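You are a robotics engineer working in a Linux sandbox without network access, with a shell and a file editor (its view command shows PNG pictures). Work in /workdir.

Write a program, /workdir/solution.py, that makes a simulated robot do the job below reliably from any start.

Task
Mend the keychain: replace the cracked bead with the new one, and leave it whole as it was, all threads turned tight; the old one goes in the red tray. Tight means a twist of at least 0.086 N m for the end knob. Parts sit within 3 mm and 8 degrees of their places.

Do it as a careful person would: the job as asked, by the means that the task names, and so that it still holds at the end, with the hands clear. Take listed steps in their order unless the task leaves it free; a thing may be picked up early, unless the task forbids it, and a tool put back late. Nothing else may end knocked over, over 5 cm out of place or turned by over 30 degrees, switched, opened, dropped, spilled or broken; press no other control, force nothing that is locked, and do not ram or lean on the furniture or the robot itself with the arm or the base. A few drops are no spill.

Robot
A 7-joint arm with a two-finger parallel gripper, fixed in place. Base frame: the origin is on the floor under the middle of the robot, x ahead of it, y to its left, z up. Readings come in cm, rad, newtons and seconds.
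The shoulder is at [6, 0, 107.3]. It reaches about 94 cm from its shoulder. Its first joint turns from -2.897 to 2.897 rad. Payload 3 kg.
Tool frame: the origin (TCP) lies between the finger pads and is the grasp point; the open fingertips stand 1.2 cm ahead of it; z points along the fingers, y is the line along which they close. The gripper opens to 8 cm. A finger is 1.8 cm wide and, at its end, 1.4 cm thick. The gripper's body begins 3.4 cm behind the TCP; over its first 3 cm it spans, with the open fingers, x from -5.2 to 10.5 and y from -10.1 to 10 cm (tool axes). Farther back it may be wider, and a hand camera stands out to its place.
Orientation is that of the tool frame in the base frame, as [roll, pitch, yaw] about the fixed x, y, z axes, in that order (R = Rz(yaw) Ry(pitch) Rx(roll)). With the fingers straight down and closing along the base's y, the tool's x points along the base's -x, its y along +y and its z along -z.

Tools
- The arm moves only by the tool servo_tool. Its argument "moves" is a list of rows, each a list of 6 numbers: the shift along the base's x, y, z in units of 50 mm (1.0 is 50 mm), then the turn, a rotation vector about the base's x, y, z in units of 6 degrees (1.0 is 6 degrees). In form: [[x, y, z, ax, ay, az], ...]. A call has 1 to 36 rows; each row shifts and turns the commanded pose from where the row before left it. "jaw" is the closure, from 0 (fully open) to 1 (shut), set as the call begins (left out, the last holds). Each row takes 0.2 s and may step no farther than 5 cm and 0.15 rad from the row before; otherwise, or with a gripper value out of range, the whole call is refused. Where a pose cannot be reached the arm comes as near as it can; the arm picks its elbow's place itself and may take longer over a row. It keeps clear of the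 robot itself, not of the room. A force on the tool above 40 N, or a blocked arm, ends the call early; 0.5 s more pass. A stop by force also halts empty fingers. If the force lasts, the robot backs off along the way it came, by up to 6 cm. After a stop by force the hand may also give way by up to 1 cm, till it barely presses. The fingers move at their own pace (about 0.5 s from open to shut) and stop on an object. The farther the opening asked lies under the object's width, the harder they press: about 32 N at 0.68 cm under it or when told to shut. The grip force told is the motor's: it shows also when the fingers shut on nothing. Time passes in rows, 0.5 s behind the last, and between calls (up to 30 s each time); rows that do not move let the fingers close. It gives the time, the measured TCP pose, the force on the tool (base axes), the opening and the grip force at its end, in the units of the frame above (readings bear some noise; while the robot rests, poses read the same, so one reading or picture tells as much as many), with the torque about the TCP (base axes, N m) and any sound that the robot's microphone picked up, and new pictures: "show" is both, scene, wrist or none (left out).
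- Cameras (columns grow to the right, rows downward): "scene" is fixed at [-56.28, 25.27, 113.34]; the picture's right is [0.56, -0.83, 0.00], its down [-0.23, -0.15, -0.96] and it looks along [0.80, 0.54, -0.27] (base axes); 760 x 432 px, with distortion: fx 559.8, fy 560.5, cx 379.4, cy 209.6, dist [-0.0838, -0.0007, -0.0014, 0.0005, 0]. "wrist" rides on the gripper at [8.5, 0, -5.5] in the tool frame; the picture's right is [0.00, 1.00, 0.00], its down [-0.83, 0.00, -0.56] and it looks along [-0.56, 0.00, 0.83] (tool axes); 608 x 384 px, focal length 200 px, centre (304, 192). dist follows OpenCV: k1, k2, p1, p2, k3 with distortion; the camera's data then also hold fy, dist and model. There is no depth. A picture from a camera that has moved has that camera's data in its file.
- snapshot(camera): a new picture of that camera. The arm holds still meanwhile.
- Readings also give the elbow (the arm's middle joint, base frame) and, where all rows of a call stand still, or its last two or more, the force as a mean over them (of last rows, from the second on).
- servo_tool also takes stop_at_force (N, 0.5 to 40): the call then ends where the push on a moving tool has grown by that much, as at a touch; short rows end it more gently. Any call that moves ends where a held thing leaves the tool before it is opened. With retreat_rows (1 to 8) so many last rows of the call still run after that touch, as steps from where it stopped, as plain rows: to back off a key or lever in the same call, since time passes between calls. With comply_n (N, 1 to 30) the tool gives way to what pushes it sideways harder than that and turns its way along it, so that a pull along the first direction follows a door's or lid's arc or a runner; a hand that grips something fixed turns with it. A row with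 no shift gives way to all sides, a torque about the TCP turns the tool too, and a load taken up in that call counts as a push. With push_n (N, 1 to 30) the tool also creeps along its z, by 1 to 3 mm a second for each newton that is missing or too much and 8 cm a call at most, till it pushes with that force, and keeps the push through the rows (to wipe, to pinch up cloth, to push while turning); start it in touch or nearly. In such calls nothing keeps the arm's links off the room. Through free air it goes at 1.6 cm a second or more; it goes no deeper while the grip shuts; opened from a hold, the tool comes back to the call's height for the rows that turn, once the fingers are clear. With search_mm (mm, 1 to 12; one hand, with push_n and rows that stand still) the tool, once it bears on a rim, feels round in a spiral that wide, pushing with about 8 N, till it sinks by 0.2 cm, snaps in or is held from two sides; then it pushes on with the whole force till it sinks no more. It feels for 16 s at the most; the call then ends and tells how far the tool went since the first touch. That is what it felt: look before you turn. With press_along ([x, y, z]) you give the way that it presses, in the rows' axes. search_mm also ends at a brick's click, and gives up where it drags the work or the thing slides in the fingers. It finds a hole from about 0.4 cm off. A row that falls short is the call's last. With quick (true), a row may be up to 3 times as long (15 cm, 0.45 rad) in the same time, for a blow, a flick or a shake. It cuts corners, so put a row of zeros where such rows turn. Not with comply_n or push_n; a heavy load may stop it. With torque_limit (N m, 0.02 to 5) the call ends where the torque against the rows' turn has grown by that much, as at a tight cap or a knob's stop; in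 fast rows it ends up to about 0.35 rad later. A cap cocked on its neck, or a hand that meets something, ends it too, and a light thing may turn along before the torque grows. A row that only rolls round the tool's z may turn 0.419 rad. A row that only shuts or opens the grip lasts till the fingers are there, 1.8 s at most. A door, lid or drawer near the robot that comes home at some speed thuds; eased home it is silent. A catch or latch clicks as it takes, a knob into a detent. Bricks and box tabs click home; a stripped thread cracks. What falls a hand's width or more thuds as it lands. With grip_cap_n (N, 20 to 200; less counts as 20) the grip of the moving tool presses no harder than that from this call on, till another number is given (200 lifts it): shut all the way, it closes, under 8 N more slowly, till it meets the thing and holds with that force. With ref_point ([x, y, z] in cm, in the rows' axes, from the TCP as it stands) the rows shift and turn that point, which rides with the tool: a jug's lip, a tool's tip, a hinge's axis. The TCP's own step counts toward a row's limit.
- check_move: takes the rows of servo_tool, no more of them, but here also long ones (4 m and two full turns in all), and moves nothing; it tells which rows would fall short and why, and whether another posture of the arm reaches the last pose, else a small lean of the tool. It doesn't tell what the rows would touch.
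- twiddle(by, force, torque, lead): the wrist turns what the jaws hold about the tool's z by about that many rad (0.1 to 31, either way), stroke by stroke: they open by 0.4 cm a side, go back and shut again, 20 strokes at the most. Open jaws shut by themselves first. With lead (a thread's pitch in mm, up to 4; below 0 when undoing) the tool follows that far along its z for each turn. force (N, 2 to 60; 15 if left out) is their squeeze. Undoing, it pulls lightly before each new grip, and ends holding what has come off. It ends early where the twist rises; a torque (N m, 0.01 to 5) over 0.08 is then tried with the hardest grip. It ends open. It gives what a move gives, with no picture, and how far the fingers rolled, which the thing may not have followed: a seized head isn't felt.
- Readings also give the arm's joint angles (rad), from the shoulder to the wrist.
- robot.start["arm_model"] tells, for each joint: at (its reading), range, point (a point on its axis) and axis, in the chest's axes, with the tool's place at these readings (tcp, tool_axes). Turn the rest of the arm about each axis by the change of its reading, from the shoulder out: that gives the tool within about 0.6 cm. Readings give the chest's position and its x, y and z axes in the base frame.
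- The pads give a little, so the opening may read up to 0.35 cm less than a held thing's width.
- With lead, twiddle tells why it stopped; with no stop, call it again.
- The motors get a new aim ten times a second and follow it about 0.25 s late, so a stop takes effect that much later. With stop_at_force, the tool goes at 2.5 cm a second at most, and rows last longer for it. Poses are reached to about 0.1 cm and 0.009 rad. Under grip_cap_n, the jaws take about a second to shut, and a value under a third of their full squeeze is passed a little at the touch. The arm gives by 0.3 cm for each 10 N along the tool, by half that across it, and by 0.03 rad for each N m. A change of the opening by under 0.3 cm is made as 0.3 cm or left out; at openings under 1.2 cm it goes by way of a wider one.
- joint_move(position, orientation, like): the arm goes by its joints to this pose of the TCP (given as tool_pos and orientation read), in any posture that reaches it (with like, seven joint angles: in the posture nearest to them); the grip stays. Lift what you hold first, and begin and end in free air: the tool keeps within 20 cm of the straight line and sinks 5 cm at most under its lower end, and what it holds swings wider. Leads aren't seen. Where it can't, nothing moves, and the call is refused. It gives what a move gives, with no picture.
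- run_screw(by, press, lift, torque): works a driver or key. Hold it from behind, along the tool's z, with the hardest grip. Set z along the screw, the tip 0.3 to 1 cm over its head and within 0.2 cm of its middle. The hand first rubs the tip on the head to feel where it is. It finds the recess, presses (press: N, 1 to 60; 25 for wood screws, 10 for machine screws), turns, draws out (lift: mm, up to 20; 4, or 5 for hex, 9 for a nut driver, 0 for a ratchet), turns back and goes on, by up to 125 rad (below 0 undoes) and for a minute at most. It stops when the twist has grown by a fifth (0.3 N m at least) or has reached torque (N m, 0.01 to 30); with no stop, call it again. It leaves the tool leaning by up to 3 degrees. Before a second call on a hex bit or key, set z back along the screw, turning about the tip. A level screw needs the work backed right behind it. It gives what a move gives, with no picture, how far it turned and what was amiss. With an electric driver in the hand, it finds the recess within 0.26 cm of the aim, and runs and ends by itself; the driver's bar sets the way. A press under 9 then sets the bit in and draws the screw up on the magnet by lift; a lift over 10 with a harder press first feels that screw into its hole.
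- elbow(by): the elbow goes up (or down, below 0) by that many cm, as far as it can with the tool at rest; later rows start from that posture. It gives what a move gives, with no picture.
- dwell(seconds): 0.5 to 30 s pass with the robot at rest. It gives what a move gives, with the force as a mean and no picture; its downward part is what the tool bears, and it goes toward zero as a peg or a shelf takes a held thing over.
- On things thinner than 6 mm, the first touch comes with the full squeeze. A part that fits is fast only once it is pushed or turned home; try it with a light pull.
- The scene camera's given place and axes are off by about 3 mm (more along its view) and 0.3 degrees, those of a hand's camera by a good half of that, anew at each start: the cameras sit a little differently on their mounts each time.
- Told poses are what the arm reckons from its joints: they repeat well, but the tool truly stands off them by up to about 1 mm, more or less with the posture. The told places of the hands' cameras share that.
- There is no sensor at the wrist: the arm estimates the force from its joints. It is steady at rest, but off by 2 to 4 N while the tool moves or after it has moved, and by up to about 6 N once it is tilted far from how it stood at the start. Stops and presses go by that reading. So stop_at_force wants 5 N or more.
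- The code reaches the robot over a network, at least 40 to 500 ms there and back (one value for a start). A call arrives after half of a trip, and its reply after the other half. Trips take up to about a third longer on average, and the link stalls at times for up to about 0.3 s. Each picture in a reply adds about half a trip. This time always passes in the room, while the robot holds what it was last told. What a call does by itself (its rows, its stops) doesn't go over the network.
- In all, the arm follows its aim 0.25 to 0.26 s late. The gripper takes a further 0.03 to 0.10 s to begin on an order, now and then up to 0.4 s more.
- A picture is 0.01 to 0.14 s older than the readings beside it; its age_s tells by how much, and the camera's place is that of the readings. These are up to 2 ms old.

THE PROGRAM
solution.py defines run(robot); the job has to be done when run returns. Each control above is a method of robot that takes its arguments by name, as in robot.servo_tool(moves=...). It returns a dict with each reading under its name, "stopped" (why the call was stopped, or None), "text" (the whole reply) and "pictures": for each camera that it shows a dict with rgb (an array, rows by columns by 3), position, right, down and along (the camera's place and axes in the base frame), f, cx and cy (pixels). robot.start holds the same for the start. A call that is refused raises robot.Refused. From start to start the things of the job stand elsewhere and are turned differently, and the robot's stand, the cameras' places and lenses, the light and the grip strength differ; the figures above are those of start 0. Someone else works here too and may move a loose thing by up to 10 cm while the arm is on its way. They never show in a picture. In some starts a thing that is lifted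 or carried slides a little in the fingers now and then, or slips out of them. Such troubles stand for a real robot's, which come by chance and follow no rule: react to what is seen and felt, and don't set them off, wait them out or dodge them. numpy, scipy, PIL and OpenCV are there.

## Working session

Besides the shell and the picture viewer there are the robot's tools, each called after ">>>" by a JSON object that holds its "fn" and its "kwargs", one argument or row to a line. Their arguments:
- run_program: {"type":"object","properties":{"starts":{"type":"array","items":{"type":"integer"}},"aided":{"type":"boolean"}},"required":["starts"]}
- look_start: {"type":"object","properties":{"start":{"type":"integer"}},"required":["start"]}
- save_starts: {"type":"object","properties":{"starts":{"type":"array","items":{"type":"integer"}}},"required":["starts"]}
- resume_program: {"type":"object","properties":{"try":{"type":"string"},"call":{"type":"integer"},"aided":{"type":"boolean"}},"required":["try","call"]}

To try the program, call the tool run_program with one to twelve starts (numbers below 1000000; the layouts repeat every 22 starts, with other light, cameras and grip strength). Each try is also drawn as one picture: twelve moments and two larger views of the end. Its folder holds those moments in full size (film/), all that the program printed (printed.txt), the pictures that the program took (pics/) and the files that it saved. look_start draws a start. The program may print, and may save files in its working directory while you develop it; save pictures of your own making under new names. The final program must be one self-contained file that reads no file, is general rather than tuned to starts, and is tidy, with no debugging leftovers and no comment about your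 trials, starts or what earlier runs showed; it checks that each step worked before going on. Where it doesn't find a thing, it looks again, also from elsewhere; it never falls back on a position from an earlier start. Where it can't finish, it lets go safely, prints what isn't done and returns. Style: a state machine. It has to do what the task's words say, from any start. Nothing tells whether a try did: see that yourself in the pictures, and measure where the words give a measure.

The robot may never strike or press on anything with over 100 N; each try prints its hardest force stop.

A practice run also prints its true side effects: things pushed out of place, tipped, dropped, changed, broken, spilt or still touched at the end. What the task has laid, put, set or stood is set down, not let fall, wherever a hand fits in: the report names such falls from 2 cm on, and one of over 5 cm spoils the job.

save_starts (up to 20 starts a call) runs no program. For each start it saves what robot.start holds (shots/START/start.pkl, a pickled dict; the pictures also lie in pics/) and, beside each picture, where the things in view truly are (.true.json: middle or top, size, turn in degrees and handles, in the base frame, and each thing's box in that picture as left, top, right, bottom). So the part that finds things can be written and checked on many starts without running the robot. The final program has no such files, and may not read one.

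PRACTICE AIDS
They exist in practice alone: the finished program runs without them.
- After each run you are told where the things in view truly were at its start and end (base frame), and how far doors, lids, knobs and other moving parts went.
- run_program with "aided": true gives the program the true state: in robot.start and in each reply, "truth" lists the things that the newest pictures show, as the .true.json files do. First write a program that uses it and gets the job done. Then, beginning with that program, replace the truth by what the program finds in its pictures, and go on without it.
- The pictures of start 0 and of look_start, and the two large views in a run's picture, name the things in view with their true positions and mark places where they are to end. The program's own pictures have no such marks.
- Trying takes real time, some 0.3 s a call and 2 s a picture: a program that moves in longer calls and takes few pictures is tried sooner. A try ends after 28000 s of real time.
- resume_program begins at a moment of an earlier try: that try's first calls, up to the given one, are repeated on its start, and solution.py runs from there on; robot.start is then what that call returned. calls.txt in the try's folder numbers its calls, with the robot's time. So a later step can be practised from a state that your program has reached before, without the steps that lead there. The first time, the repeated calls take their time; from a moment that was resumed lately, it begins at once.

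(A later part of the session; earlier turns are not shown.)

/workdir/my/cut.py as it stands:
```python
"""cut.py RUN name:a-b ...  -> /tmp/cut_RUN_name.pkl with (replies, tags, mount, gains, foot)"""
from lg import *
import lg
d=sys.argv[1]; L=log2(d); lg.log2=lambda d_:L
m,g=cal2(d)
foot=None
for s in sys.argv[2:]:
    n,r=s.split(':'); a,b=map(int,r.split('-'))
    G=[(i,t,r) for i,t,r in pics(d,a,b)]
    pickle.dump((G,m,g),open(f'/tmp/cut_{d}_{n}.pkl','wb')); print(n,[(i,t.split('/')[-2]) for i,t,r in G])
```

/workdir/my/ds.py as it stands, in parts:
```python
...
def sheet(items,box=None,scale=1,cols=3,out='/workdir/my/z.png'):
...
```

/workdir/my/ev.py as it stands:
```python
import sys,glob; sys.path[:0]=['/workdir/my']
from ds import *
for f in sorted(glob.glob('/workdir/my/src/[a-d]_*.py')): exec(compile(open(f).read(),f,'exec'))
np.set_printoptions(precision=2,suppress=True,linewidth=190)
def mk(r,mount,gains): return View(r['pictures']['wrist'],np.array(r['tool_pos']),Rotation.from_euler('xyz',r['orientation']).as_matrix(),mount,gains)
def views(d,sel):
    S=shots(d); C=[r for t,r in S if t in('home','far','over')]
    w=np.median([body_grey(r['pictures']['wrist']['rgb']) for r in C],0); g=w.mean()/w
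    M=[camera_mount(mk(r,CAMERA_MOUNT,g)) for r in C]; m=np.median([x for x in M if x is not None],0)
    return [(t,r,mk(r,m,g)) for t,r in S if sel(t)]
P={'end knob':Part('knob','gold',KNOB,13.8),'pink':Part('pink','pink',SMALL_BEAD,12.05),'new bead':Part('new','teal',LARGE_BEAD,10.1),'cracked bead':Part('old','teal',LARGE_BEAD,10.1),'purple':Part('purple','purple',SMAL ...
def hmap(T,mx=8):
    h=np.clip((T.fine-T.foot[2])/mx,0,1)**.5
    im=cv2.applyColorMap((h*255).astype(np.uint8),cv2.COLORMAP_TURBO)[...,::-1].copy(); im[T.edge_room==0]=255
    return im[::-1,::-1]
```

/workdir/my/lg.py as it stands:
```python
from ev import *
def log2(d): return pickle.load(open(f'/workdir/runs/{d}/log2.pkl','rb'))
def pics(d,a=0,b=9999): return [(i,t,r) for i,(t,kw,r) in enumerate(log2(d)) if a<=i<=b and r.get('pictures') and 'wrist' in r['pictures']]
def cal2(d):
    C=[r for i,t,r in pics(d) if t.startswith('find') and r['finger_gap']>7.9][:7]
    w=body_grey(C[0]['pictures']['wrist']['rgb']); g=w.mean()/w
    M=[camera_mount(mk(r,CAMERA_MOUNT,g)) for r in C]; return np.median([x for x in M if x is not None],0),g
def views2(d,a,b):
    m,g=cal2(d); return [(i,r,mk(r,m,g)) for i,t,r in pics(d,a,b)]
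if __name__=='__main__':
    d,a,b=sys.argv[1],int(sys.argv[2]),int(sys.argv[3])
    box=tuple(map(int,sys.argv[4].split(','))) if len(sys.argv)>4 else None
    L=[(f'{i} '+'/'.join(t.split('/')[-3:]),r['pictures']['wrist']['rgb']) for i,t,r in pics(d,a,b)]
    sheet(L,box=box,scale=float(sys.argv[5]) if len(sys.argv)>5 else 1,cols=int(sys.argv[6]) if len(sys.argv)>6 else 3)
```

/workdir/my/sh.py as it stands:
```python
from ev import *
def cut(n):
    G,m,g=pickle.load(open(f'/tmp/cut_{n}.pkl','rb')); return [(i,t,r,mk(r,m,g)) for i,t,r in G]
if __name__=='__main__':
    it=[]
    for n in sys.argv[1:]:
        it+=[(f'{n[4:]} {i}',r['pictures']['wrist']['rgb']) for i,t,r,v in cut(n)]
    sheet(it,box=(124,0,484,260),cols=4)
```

```bash
cd /workdir/my && cat > nt.sh <<'E'
#!/bin/bash
# nt.sh RUN a b [pattern]
awk -F'[][ ]' -v a=$2 -v b=$3 '$2>=a && $2<=b' /workdir/runs/$1/notes.txt | grep -v "seen_on_bar\|let_go\|=> \|pull \|bar_tip\|check_hold\|free_spot" | grep "${4:-.}" | sed 's/Trying to [^:]*://; s/np.float64//g; s/ \+/ /g; s/examine //; s/best_grasp/BG/' | cut -c1-${5:-135}
E
chmod +x nt.sh; ./nt.sh 035_start45 0 2000 "INJECT"; ./nt.sh 035_start45 0 2000 | tail -150 | head -45; echo; ./nt.sh 035_start58 0 2000 "INJECT"; ./nt.sh 035_start58 0 2000 | tail -150 | head -40
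```

```text
[181 380] INJECT card pink bead [16.6 10.56]
[209 447] INJECT corner cracked bead [ -5.5 -15.5]
[348 774] INJECT corner pink bead [ -5. -13.5]
[573 1287] INJECT corner end knob [ 2. -17.]
[280 616] take new bead [0.03 0. 0.35] [-0. 0.01 -1. ] gap 2.46
[286 630] offer depth 0.84
[312 683] pink bead at [-9.41 82.89 74.93] -> [-9.4 82.88 74.95] tilt 0 | err [-0. -0.02 0.15] tilt 0 yaw -109.0
[312 683] BG [-0.17 -0.51 0.5 ] turn -0.50 pitch -0.40 gap 3.4 room 0.9
[320 703] take pink bead [-0.11 0. 0.76] [-0.39 -0. -0.92] gap 1.83
[338 742] pink bead at [-12.58 75.68 74.94] -> [-12.57 75.67 74.92] tilt 0 | err [ 0.03 -0.03 0.12] tilt 0 yaw -139.0
[338 742] BG [0. 0. 0.4] turn -1.40 pitch 0.00 gap 3.4 room 6.4
[344 760] take pink bead [ 0.06 -0. 0.38] [ 0. 0. -1.] gap 1.91
[348 774] INJECT corner pink bead [ -5. -13.5]
[349 775] >> injected
[379 842] pink bead at [15.85 62.2 77.12] -> [17.71 63.95 75.39] tilt 90 | err [-0.09 -0.05 0.09] tilt 90 yaw -119.0
[379 842] BG [ 0.17 -0.12 0.63] turn 1.15 pitch -0.32 gap 3.4 room 10.9
[384 856] >> the fingers met something beside the pink bead
[404 900] pink bead at [17.71 63.95 75.39] -> [17.64 63.86 75.41] tilt 90 | err [-0.06 -0.04 0.11] tilt 90 yaw -119.0
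[404 900] BG [ 0.25 -0.04 0.75] turn -1.55 pitch 0.72 gap 3.4 room 10.9
[410 919] >> the fingers met something beside the pink bead
[429 961] pink bead at [17.64 63.86 75.41] -> [17.61 63.74 75.41] tilt 90 | err [-0.09 0.04 0.11] tilt 90 yaw -119.0
[429 961] BG [ 0.04 -0.03 0.74] turn 1.15 pitch -0.48 gap 3.4 room 11.6
[435 977] roll_free [0.97 0.26 0. ]((1.7975950241981085), (0.004000000702469165))
[435 977] >> the pink bead had to be rolled out of a tight place first
[462 1028] survey (False,)
[471 1056] pink bead at [19.67 64.06 75.6 ] -> [19.81 64.39 75.41] tilt 90 | err [ 0.01 -0.01 0.11] tilt 90 yaw -119.0
[471 1056] BG [ 0.04 -0.02 0.74] turn 1.30 pitch -0.48 gap 3.4 room 13.7
[477 1070] take pink bead [0.59 0. 1.3 ] [-0.89 -0.08 0.46] gap 1.83
[497 1115] pink bead at [21.67 55.68 75.03] -> [21.32 55.38 74.92] tilt 0 | err [ 0.02 -0.02 0.12] tilt 0 yaw 5.0
[497 1115] BG [0. 0. 0.4] turn 1.90 pitch 0.00 gap 3.4 room 14.3
[502 1130] take pink bead [0.06 0. 0.37] [ 0. 0. -1.] gap 1.83
[508 1146] offer depth 0.72
[535 1203] end knob at [12.44 57.01 74.91] -> [12.42 57. 74.94] tilt 0 | err [ 0.02 -0. 0.04] tilt 0 yaw 64.0
[535 1203] BG [0. 0. 0.4] turn 1.75 pitch 0.00 gap 3.3 room 5.3
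[541 1221] take end knob [-0.07 0. 0.36] [ 0. -0. -1.] gap 1.91
[543 1225] ! screw_on/offers/offers/travel stopped in row 9: the held thing left the tool; the commanded pose is [] 
[543 1225] >> stopped in row 9: the held thing left the tool; the commanded pose is now the measured one
[564 1267] end knob at [11.59 62.88 77.65] -> [11.98 61.64 74.93] tilt 0 | err [-0.02 0.04 0.03] tilt 0 yaw 84.0
[564 1267] BG [0. 0. 0.4] turn 1.75 pitch 0.00 gap 3.3 room 4.6
[570 1280] take end knob [-0.01 0. 0.39] [ 0. -0. -1.] gap 1.91
[573 1287] INJECT corner end knob [ 2. -17.]
[574 1288] >> injected
[593 1331] end knob at [18.88 69.54 77.2 ] no
[609 1366] survey (False,)
[626 1403] survey (True,)
[626 1403] end knob at [ 45.93 102.2 75.6 ] no
[626 1403] >> the end knob is nowhere to be seen
[652 1463] end knob at [18.88 69.54 77.2 ] -> [19.26 68.31 75.42] tilt 0 | err [-0.04 0.01 0.02] tilt 90 yaw 8.0
[652 1463] BG [0. 0. 0.65] turn 2.65 pitch 0.00 gap 3.3 room 8.1

[113 183] INJECT card end knob [ 9.1 12.56]
[142 246] INJECT card pink bead [10.1 13.36]
[196 353] INJECT corner cracked bead [ -3.5 -15.5]
[301 558] INJECT card new bead [10.6 -5.58]
[394 739] INJECT corner pink bead [ -4. -15.5]
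[544 1037] INJECT corner end knob [ -3.5 -24. ]
[19 28] survey ()
[113 183] INJECT card end knob [ 9.1 12.56]
[114 184] >> injected
[125 204] end knob at [-5.4 80.8 75.46] -> [-4.78 81.38 74.86] tilt 0 | err [ 0.02 -0.02 -0.04] tilt 0 yaw -179.0
[138 229] take pink bead [-0.03 0. 0.41] [-0. 0. -1.] gap 1.87
[142 246] INJECT card pink bead [10.1 13.36]
[143 247] >> injected
[164 285] pink bead at [-6.05 81.96 76.72] -> [-11.92 78.93 75. ] tilt 58 | err [-0.02 0.03 0. ] tilt 121 yaw -144.0
[164 285] BG [ 0.11 -0.22 0.47] turn 0.25 pitch -0.48 gap 3.4 room 2.0
[170 296] take pink bead [-0.08 0. 0.58] [ 0.51 -0.07 -0.86] gap 1.91
[192 337] take cracked bead [ 0.01 -0. 0.47] [-0. -0. -1.] gap 2.42
[196 353] INJECT corner cracked bead [ -3.5 -15.5]
[197 354] >> injected
[218 392] cracked bead at [22.57 67.82 77.15] -> [29.11 69.33 75.56] tilt 0 | err [22.11 -2.17 -8.54] tilt 0 yaw 4.0
[218 392] BG [-0.25 0.17 0.65] turn 1.30 pitch 0.00 gap 3.9 room 14.7
[224 405] take cracked bead [0.37 0. 1.56] [ 0. -0. -1.] gap 2.34
[241 437] cracked bead at [25.59 70.21 75.57] no
[258 466] survey (False,)
[275 502] cracked bead at [26. 70.22 75.55] -> [29.69 68.82 75.59] tilt 0 | err [22.69 -2.68 -8.51] tilt 0 yaw 4.0
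[292 537] new bead at [-5.66 59.17 74.95] -> [-5.6 59.22 75.71] tilt 0 | err [0. 0.02 0.01] tilt 0 yaw 4.0
[292 537] BG [0. 0. 0.4] turn -1.70 pitch 0.00 gap 3.9 room 9.0
[297 545] take new bead [-0.09 -0. 0.47] [ 0. -0. -1.] gap 2.38
[301 558] INJECT card new bead [10.6 -5.58]
[302 560] >> injected
[321 592] new bead at [12.8 82.26 75.43] -> [12.78 81.98 75.15] tilt 0 | err [18.38 22.78 -0.55] tilt 0 yaw 4.0
[321 592] BG [ 0.01 -0.51 0.33] turn 0.10 pitch -0.48 gap 3.9 room 0.8
[328 608] take new bead [-0.22 0. 0.57] [-0.46 -0. -0.89] gap 2.46
[347 649] new bead at [16.86 64.35 75.16] -> [16.86 64.36 75.13] tilt 0 | err [22.46 5.16 -0.57] tilt 0 yaw 4.0
[347 649] BG [0. 0. 0.4] turn 1.75 pitch 0.00 gap 3.9 room 5.3
[352 660] take new bead [-0.05 -0. 0.47] [-0. 0. -1.] gap 2.38
[358 672] offer depth 0.76
[384 716] pink bead at [-11.96 73.84 74.97] -> [-11.89 73.74 74.87] tilt 0 | err [ 0.11 -0.06 -4.43] tilt 147 yaw -50.0
[384 716] BG [0. 0. 0.4] turn -1.70 pitch 0.00 gap 3.4 room 12.3
[390 726] take pink bead [0.07 0. 0.38] [ 0. 0. -1.] gap 1.87
[394 739] INJECT corner pink bead [ -4. -15.5]
[395 740] >> injected
[423 794] pink bead at [22.48 67.27 77.18] -> [24.92 68.75 75.34] tilt 90 | err [ 0.02 -0.05 0.04] tilt 90 yaw -124.0
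[423 794] BG [-0.02 0.06 0.54] turn 0.55 pitch -0.48 gap 3.4 room 8.3
[428 804] take pink bead [ 0.31 -0. 0.46] [-0.61 0.73 0.31] gap 1.99
[446 841] pink bead at [18.79 62.41 75.38] -> [18.12 62.86 74.98] tilt 90 | err [ 0.02 -0.04 0.08] tilt 90 yaw -127.0
```

```bash
cd /workdir/my && ./nt.sh 035_start45 650 900 | head -24; echo; ./nt.sh 035_start58 544 760 | head -20; python cut.py 035_start45 a:584-593 s:601-609; python cut.py 035_start58 a:554-565 b:230-241; python - <<'E'
import sys; sys.path.insert(0,'/workdir/my')
from sh import *
it=[]
for n in ('035_start45_a','035_start58_a','035_start58_b'):
    it+=[(f'{n[4:]} {i}',r['pictures']['wrist']['rgb']) for i,t,r,v in cut(n)][-4:]
sheet(it,box=(154,20,454,250),cols=4)
E
```

```text
[652 1463] end knob at [18.88 69.54 77.2 ] -> [19.26 68.31 75.42] tilt 0 | err [-0.04 0.01 0.02] tilt 90 yaw 8.0
[652 1463] BG [0. 0. 0.65] turn 2.65 pitch 0.00 gap 3.3 room 8.1
[659 1483] >> the fingers missed the end knob
[679 1526] end knob at [19.26 68.31 75.42] -> [19.33 68.37 75.41] tilt 0 | err [-0.07 0.07 0.01] tilt 90 yaw 12.0
[679 1526] BG [0.13 0.21 0.67] turn 2.80 pitch 0.08 gap 3.3 room 6.4
[686 1540] >> the fingers missed the end knob
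[707 1586] end knob at [19.33 68.37 75.41] -> [19.19 68.96 75.37] tilt 0 | err [-0.01 -0.04 -0.03] tilt 90 yaw 10.0
[707 1586] BG [-0.25 -0.16 0.65] turn -0.80 pitch 0.00 gap 3.3 room 6.0
[713 1600] roll_free [ 0.71 -0.71 0. ]((3.886574690319408), (0.005000032267535274))
[713 1600] >> the end knob had to be rolled out of a tight place first
[739 1650] survey (False,)
[756 1687] survey (True,)
[756 1687] end knob at [ 45.93 102.2 75.6 ] no
[756 1687] >> the end knob is nowhere to be seen
[781 1735] survey (False,)
[798 1772] survey (True,)
[798 1772] end knob at [ 45.93 102.2 75.6 ] no
[798 1772] >> the end knob is nowhere to be seen
[823 1820] survey (False,)
[840 1857] survey (True,)
[840 1857] end knob at [ 45.93 102.2 75.6 ] no
[840 1857] >> the end knob is nowhere to be seen
[866 1907] survey (False,)
[883 1945] survey (True,)

[544 1037] INJECT corner end knob [ -3.5 -24. ]
[545 1038] >> injected
[575 1094] end knob at [30.74 67.86 77.36] no
[593 1126] survey (False,)
[610 1157] survey (True,)
[610 1157] >> the end knob is nowhere to be seen
[638 1210] end knob at [30.74 67.86 77.36] no
[654 1238] survey (False,)
[671 1269] survey (True,)
[671 1269] >> the end knob is nowhere to be seen
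[707 1337] end knob at [30.74 67.86 77.36] no
[723 1366] survey (False,)
[740 1397] survey (True,)
[740 1397] >> the end knob is nowhere to be seen
a [(584, 'look_at_bar'), (587, 'examine'), (589, 'examine'), (591, 'examine'), (593, 'examine')]
s [(603, 'views_from_above'), (605, 'views_from_above'), (607, 'views_from_above'), (609, 'views_from_above')]
a [(555, 'look_at_bar'), (559, 'examine'), (562, 'examine'), (564, 'examine')]
b [(235, 'examine'), (237, 'examine'), (239, 'examine'), (241, 'examine')]
```

View /workdir/my/z.png

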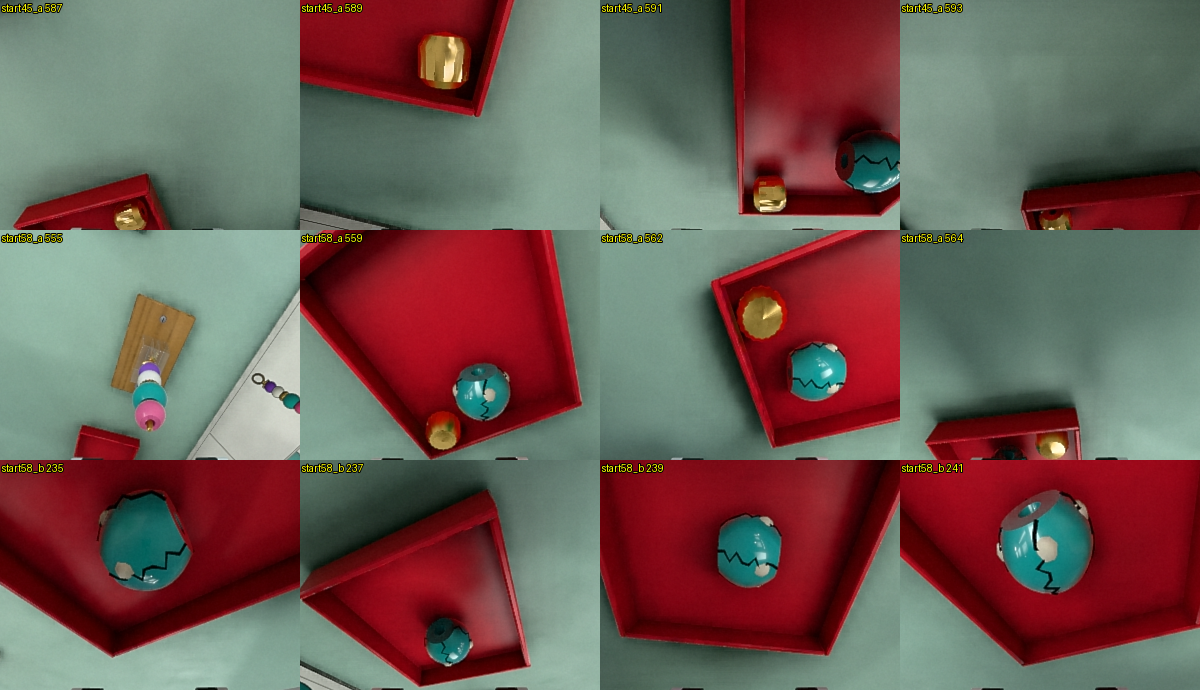

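```bash
cd /workdir/my; wc -l src/*.py; cat build.sh; cat src/a_vision.py
```

```text
  384 src/a_vision.py
  237 src/b_terrain.py
  138 src/c_arm.py
  724 src/d_job.py
 1483 total
#!/bin/bash
# build.sh [final | dev [injection file]]
cd /workdir/my
if [ "$1" = final ]; then cat src/[a-d]_*.py > ../solution.py; else cat src/[a-d]_*.py dev.py $2 > ../solution.py; fi
python -m py_compile ../solution.py && wc -l ../solution.py; rm -rf ../__pycache__
"""Replace the cracked bead of a keychain that stands upright in its holder.

The knob is unscrewed, the knob and the pink bead are put aside, the cracked bead goes into the red
tray, and the new bead, the pink bead and the knob go back on. Everything is found with the wrist
camera. Lengths are in cm and angles in rad, in the base frame unless said otherwise.
"""
from collections import Counter
from contextlib import suppress
from dataclasses import dataclass
from enum import Enum
from itertools import islice, product
from typing import NamedTuple

import cv2
import numpy as np
from scipy import ndimage
from scipy.optimize import least_squares
from scipy.spatial.transform import Rotation

UP = np.array([0.0, 0.0, 1.0])

# The robot. Points of the hand are in the tool frame.
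SHOULDER = np.array([6.0, 0.0, 107.3])
WRIST_BACK, WRIST_ASIDE, WRIST_REACH = 20.7, 8.8, 70.6
LEFTMOST_HIGH, LEFTMOST_LOW = 1.9, 2.2       # azimuths beyond which the elbow nears the robot's mast
TURN_RANGE = (-1.8, 3.2)                     # heading of the hand less the azimuth of the arm
PITCH_RANGE = (-0.48, 0.76)                  # beyond these the hand meets the surface it works on
CAMERA_MOUNT = np.array([8.5, 0.0, -5.5])
OPEN_PADS = np.array([[-0.166, -4.592, 0.327], [-0.166, 4.592, 0.327]])

# Colours as (lowest hue, highest hue, least saturation, most saturation).
COLOURS = {
    "pink": (312, 348, 0.35, 1.0),
    "teal": (165, 195, 0.45, 1.0),
    "gold": (30, 75, 0.38, 1.0),
    "brass": (39, 75, 0.38, 1.0),            # the part of gold that wood does not share
    "rod": (15, 75, 0.3, 1.0),               # gold that mirrors the beads
    "purple": (252, 290, 0.35, 1.0),
    "red": (349, 368, 0.65, 1.0),
    "wood": (24, 39, 0.45, 0.85),
    "board": (235, 300, 0.06, 0.3),
    "chip": (0, 60, 0.08, 0.4),
}


class Trouble(Exception):
    """A step did not work; the state machine looks again and repeats it."""


def unit(v):
    return v / np.linalg.norm(v, axis=-1, keepdims=True)


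def level_distance(a, b):
    return np.linalg.norm((a - b)[..., :2], axis=-1)


def at_height(point, z):
    return np.array([point[0], point[1], z])


def direction(angle):
    return np.array([np.cos(angle), np.sin(angle), 0.0])


def azimuth(point):
    """The direction of a point from the shoulder; the cut lies behind the robot's right side."""
    return (np.arctan2(point[1] - SHOULDER[1], point[0] - SHOULDER[0]) + 2) % (2 * np.pi) - 2


def cross_axes(axis):
    u = unit(np.cross(axis, [1.0, 0.0, 0.0] if abs(axis[0]) < 0.8 else [0.0, 1.0, 0.0]))
    return np.array([u, np.cross(axis, u)])


def ring(axis, count):
    t = np.linspace(0, 2 * np.pi, count, endpoint=False)
    return np.c_[np.cos(t), np.sin(t)] @ cross_axes(axis)


# ---------------------------------------------------------------------------------------------
# The parts
# ---------------------------------------------------------------------------------------------

@dataclass(eq=False)
class Part:
    """A convex solid of revolution, with the pose in which it was last seen."""
    name: str
    colour: str
    profile: np.ndarray          # (radius, height) of its rings
    seat: float                  # height of its middle over the table when it is on the bar
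    centre: np.ndarray = None
    axis: np.ndarray = None

    @property
    def radius(self):
        return self.profile[:, 0].max()

    @property
    def half_height(self):
        return self.profile[:, 1].max()

    @property
    def telling_colour(self):
        return "brass" if self.colour == "gold" else self.colour

    @property
    def reversible(self):
        return self.profile[-1, 0] > 0

    @property
    def rests(self):
        """The tilts at which it can lie."""
        return np.radians([0, 45, 58, 74, 90] + ([] if self.reversible else [106, 122, 135, 180]))

    def surface(self, centre, axis):
        rings = self.profile[:, None, :1] * ring(axis, 32) + self.profile[:, None, 1:] * axis
        return centre + rings.reshape(-1, 3)

    def extent(self, cosine):
        """How far it reaches from its middle in directions with this cosine to its axis."""
        cosine = np.clip(cosine, -1, 1)[..., None]
        return (self.profile[:, 0] * np.sqrt(1 - cosine ** 2) + self.profile[:, 1] * cosine).max(-1)


def barrel(radius, half_height):
    z = np.linspace(-1, 1, 9)
    return np.c_[radius * np.sqrt(1 - 0.62 * z * z), half_height * z]


SMALL_BEAD = barrel(1.015, 0.85)
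LARGE_BEAD = barrel(1.274, 1.1)
KNOB = np.array([[0.65, -0.9], [0.96, -0.6], [0.96, 0.25], [0.72, 0.76], [0.0, 0.9]])
ROD_END = np.array([[0.2, -0.5], [0.2, -0.12], [0.12, 0.0]])
ROD_TOP = 13.5


# ---------------------------------------------------------------------------------------------
# Pictures
# ---------------------------------------------------------------------------------------------

class View:
    """A white-balanced wrist picture with the place of its camera."""

    def __init__(self, picture, tool, rotation, mount, gains):
        self.rgb = (picture["rgb"] * gains / 255).astype(np.float32)
        self.hsv = cv2.cvtColor(self.rgb, cv2.COLOR_RGB2HSV)
        self.axes = np.array([picture["right"], picture["down"], picture["along"]])
        self.tool, self.rotation = tool, rotation
        self.eye = tool + rotation @ mount
        self.focal = picture["f"]
        self.middle = np.array([picture["cx"], picture["cy"]]) - 0.5
        self.masks = {}

    def project(self, points):
        local = (points - self.eye) @ self.axes.T
        return self.middle + self.focal * local[..., :2] / np.maximum(local[..., 2:], 1e-3)

    def rays(self, pixels):
        flat = (pixels - self.middle) / self.focal
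        return unit(flat @ self.axes[:2] + self.axes[2])

    def select(self, low, high, least, most):
        hue, saturation, value = np.moveaxis(self.hsv, -1, 0)
        inside = ((hue - low) % 360 < high - low) & (saturation > least) & (saturation <= most)
        return (inside & (value > 0.1)).astype(np.float32)

    def mask(self, colour):
        if colour not in self.masks:
            self.masks[colour] = self.select(*COLOURS[colour])
        return self.masks[colour]

    def read(self, image, points):
        """The values of an image where these points of the room appear (0 outside it)."""
        return sample(image, self.project(points))

    def blobs(self, colour):
        """The middles, in pixels, of the patches of a colour."""
        mask = cv2.morphologyEx(self.mask(colour), cv2.MORPH_CLOSE, np.ones((3, 3)))
        _, _, stats, middles = cv2.connectedComponentsWithStats(mask.astype(np.uint8))
        return middles[1:][stats[1:, 4] >= 5]


def sample(image, pixels):
    grid = np.clip(pixels, -9, 9999).astype(np.float32).reshape(len(pixels), -1, 2)
    values = cv2.remap(image, grid, None, cv2.INTER_LINEAR)
    return values.reshape(pixels.shape[:-1] + image.shape[2:])


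def body_grey(rgb):
    """The colour of the gripper's grey body, which fills the foot of every wrist picture."""
    return np.median(rgb[-10:-2, 150:-150].reshape(-1, 3), axis=0)


def camera_mount(view):
    """Where the camera truly sits on the hand, from the two black pads of the open fingers."""
    value, rays = view.hsv[..., 2], []
    for pad in OPEN_PADS:
        left, top = (view.project(view.tool + view.rotation @ pad) - 43).astype(int)
        window = value[top:top + 86, left:left + 86]
        dark = np.percentile(window, 8)
        mask = (window < dark + 0.28 * (body_grey(view.rgb).max() - dark)).astype(np.uint8)
        mask = cv2.morphologyEx(mask, cv2.MORPH_OPEN, np.ones((5, 5)))
        count, _, stats, middles = cv2.connectedComponentsWithStats(mask)
        if count < 2 or not 1000 < stats[1:, 4].max() < 2000:
            return None
        rays.append(view.rays(middles[1 + stats[1:, 4].argmax()] + (left, top)) @ view.rotation)
    across = np.array([np.eye(3) - np.outer(ray, ray) for ray in rays])
    return np.linalg.solve(across.sum(0), np.einsum("ijk,ik->j", across, OPEN_PADS))


OUTLINE_POINTS = 48
FINEST = 16                      # pixels per cm; in closer views, reflections at an edge count for more


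def outline(view, points):
    """Evenly spread pixels on the outline of a convex body, and their outward normals."""
    hull = cv2.convexHull(view.project(points).astype(np.float32))[:, 0].astype(float)
    sides = np.roll(hull, -1, axis=0) - hull
    run = np.r_[0, np.cumsum(np.linalg.norm(sides, axis=1))]
    along = (np.arange(OUTLINE_POINTS) + 0.5) / OUTLINE_POINTS * run[-1]
    side = np.searchsorted(run, along) - 1
    tangents = unit(sides[side])
    return hull[side] + tangents * (along - run[side])[:, None], tangents[:, ::-1] * (1, -1)


def tangent_planes(view, part, centre, axis, reach):
    """Planes through the camera that touch the part, from its edges within reach pixels of a pose.

    Each row holds a plane's outward normal, its offset and the pixels per cm at the part.
    """
    pixels, normals = outline(view, part.surface(centre, axis))
    scale = view.focal / np.linalg.norm(centre - view.eye)

    def across(image, steps):
        return sample(image, pixels[:, None] + steps[:, None] * normals[:, None])

    steps = np.arange(-reach, reach + 0.1, 0.5) * max(1, scale / FINEST)
    fall = sum(weight * (across(view.mask(part.colour), steps - d)
                         - across(view.mask(part.colour), steps + d))
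               for d, weight in ((0.25, 0.3), (1, 1), (2, 1)))
    best = np.argmax(fall - 0.03 * np.abs(steps), axis=1)
    found = fall[np.arange(len(best)), best] > 1.5
    pixels = pixels + steps[best, None] * normals
    for _ in range(2):           # to a fraction of a pixel: where the two colours mix evenly
        chroma = across(view.rgb, np.linspace(-2.5, 2.5, 11))
        chroma -= chroma.mean(-1, keepdims=True)
        chroma -= chroma[:, -2:].mean(1, keepdims=True)
        inner = chroma[:, :2].mean(1)
        contrast = (inner ** 2).sum(1) + 1e-9
        share = np.clip(np.einsum("ijk,ik->ij", chroma, inner) / contrast[:, None], 0, 1)
        pixels = pixels + (share.sum(1) / 2 - 2.75)[:, None] * normals
    found &= contrast > 0.06 ** 2
    planes = unit(np.c_[normals * view.focal, ((view.middle - pixels) * normals).sum(1)] @ view.axes)
    return np.c_[planes, planes @ view.eye, np.full(len(planes), min(scale, FINEST))][found]


def misfit(planes, part, centre, axis):
    """By how many pixels each edge lies outside the part in this pose."""
    normals = planes[:, :3]
    return (planes[:, 3] - normals @ centre - part.extent(normals @ axis)) * planes[:, 4]


class Sighting(NamedTuple):
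    centre: np.ndarray
    axis: np.ndarray
    score: float                 # share of the outline that the pictures bear out


def fit_part(views, part, centre, axis=UP, spread=(1, 1, 1), frame=np.eye(3), reach=6):
    """Fit a part's outline in the views. Its middle is known to spread along the frame's axes."""
    known = centre
    for reach in (reach, (reach + 2) / 2, 2):
        planes = np.vstack([tangent_planes(v, part, centre, axis, reach) for v in views])

        def residuals(c):
            errors = misfit(planes, part, c, axis)
            softened = np.sign(errors) * np.sqrt(np.log1p((4 * errors / reach) ** 2)) * reach / 4
            return np.r_[softened, (c - known) @ frame / spread]

        centre = least_squares(residuals, centre, x_scale=0.1).x
    hits = np.sum(np.abs(misfit(planes, part, centre, axis)) < 1.4)
    return Sighting(centre, axis, hits / (OUTLINE_POINTS * len(views)))


def likeliest(views, part, places):
    """The place at which the views agree best on a patch of the part's colour and size."""
    votes = 1.0
    for view in views:
        size = view.focal * part.radius / np.linalg.norm(places.mean(0) - view.eye)
        blurred = cv2.GaussianBlur(view.mask(part.telling_colour), (0, 0), 0.5 * size)
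        votes = votes * (0.05 + view.read(blurred, places))
    return places[np.argmax(votes)]


def roundness(view, part, places):
    """How well the part's colour fills its outline at each place, less how far it spills over."""
    sights = unit(places - view.eye)
    sides = unit(np.cross(sights, view.axes[1]))
    circles = part.radius * ring(UP, 12)[:, :2] @ np.stack([sides, np.cross(sights, sides)], axis=1)
    core, rim, around = (view.read(view.mask(part.telling_colour), places[:, None] + share * circles).mean(1)
                         for share in (0.35, 0.7, 1.6))
    return (core + rim) / 2 - around


def grid(middle, spans, step):
    steps = [np.arange(-span, span + step / 2, step) for span in spans]
    return middle + np.stack(np.meshgrid(*steps), -1).reshape(-1, 3)


def hole_evidence(views, part, centre, ends):
    """For each direction: above 0 if an end face there would show a hole, below 0 if none."""
    faces = centre + part.half_height * ends
    rings = np.array([ring(end, 12) for end in ends])
    total, weight = 0.0, 0.1
    for view in views:
        facing = np.maximum((unit(view.eye - faces) * ends).sum(1) - 0.25, 0) ** 2
        hole = view.read(view.hsv[..., 2], faces[:, None] + 0.12 * rings).mean(1)
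        rim = np.percentile(view.read(view.hsv[..., 2], faces[:, None] + 0.47 * rings), 30, axis=1)
        total = total + facing * (np.clip(1 - hole / np.maximum(rim, 0.05), -0.1, 0.6) - 0.2)
        weight = weight + facing
    return total / weight


def fit_loose_part(views, part, centre):
    """Find a part that may lie any way up, from its outlines and its hole."""
    rests = [(tilt, turn) for tilt in part.rests
             for turn in np.linspace(0, 2 * np.pi, 1 + int(72 * np.sin(tilt)), endpoint=False)]
    axes = np.array([np.sin(tilt) * direction(turn) + np.cos(tilt) * UP for tilt, turn in rests])
    seen = fit_part(views, part, centre)
    for _ in range(2):
        planes = np.vstack([tangent_planes(v, part, seen.centre, seen.axis, 3) for v in views])
        if len(planes) < 20:
            break
        slopes = planes[:, :3] * planes[:, 4:]
        costs = []
        for axis in axes:
            errors = misfit(planes, part, seen.centre, axis)
            weighted = slopes / (1 + errors[:, None] ** 2)
            errors -= slopes @ np.linalg.solve(weighted.T @ slopes + np.eye(3), weighted.T @ errors)
            costs.append(np.log1p((errors / 0.5) ** 2).mean())
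        below, above = (hole_evidence(views, part, seen.centre, end * axes) for end in (-1, 1))
        holes = below + (above if part.reversible else -above)
        seen = fit_part(views, part, seen.centre, axes[np.argmin(costs - 0.4 * holes)], reach=3)
    return seen


def damaged_share(views, part, centre, axis):
    """The share of a bead's side that shows thin dark cracks or pale chipped spots in most views."""
    sides = np.array([ring(axis, 120)] * 13)
    heights = np.linspace(-0.75, 0.75, 13)[:, None, None] * part.half_height
    points = centre + sides * np.interp(heights, *part.profile.T[::-1]) + heights * axis
    shares = []
    for view in views:
        size = 1 + 2 * round(0.14 * view.focal / np.linalg.norm(centre - view.eye))
        filled = cv2.morphologyEx(view.hsv[..., 2], cv2.MORPH_CLOSE, np.ones((size, size)))
        damage = np.maximum(view.hsv[..., 2] < 0.8 * filled, view.mask("chip"))
        facing = (unit(view.eye - points) * unit(points - centre)).sum(-1) > 0.6
        shares.append(view.read(damage, points)[facing].sum() / max(facing.sum(), 1))
    return np.percentile(shares, 35)


def find_rod(views, rod, pivot, tips, lowest):
    """Of these places for the tip of a rod, the one that has its colour in line with the pivot."""
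    shares = (np.linspace(lowest, tips[0, 2] - 0.15, 8) - pivot[2]) / (tips[0, 2] - pivot[2])
    lines = pivot + shares[:, None] * (tips - pivot)[:, None]
    votes = np.prod([view.read(cv2.GaussianBlur(view.mask(rod.colour), (0, 0), 2), lines).mean(1)
                     for view in views], axis=0)
    return fit_part(views, rod, tips[np.argmax(votes)], spread=(0.1, 0.1, 0.02), reach=3)


def find_keychain(views, pink, others):
    """The foot of the bar: under a pink patch that has the other parts' colours in line with it."""
    best, foot = 0.3, None
    for view in views:
        for pixel in view.blobs(pink.colour):
            feet = view.eye + np.outer(np.arange(10, 90, 0.2), view.rays(pixel)) - pink.seat * UP
            votes = [np.mean([v.read(v.mask(part.colour), feet + part.seat * UP + shift)
                              for shift in grid(0, (0.3, 0.3, 0), 0.6) for v in views], axis=0)
                     for part in (pink, *others)]
            score = np.prod(votes, axis=0) ** (1 / len(votes))
            if score.max() > best:
                best, foot = score.max(), feet[score.argmax()]
    return foot
```

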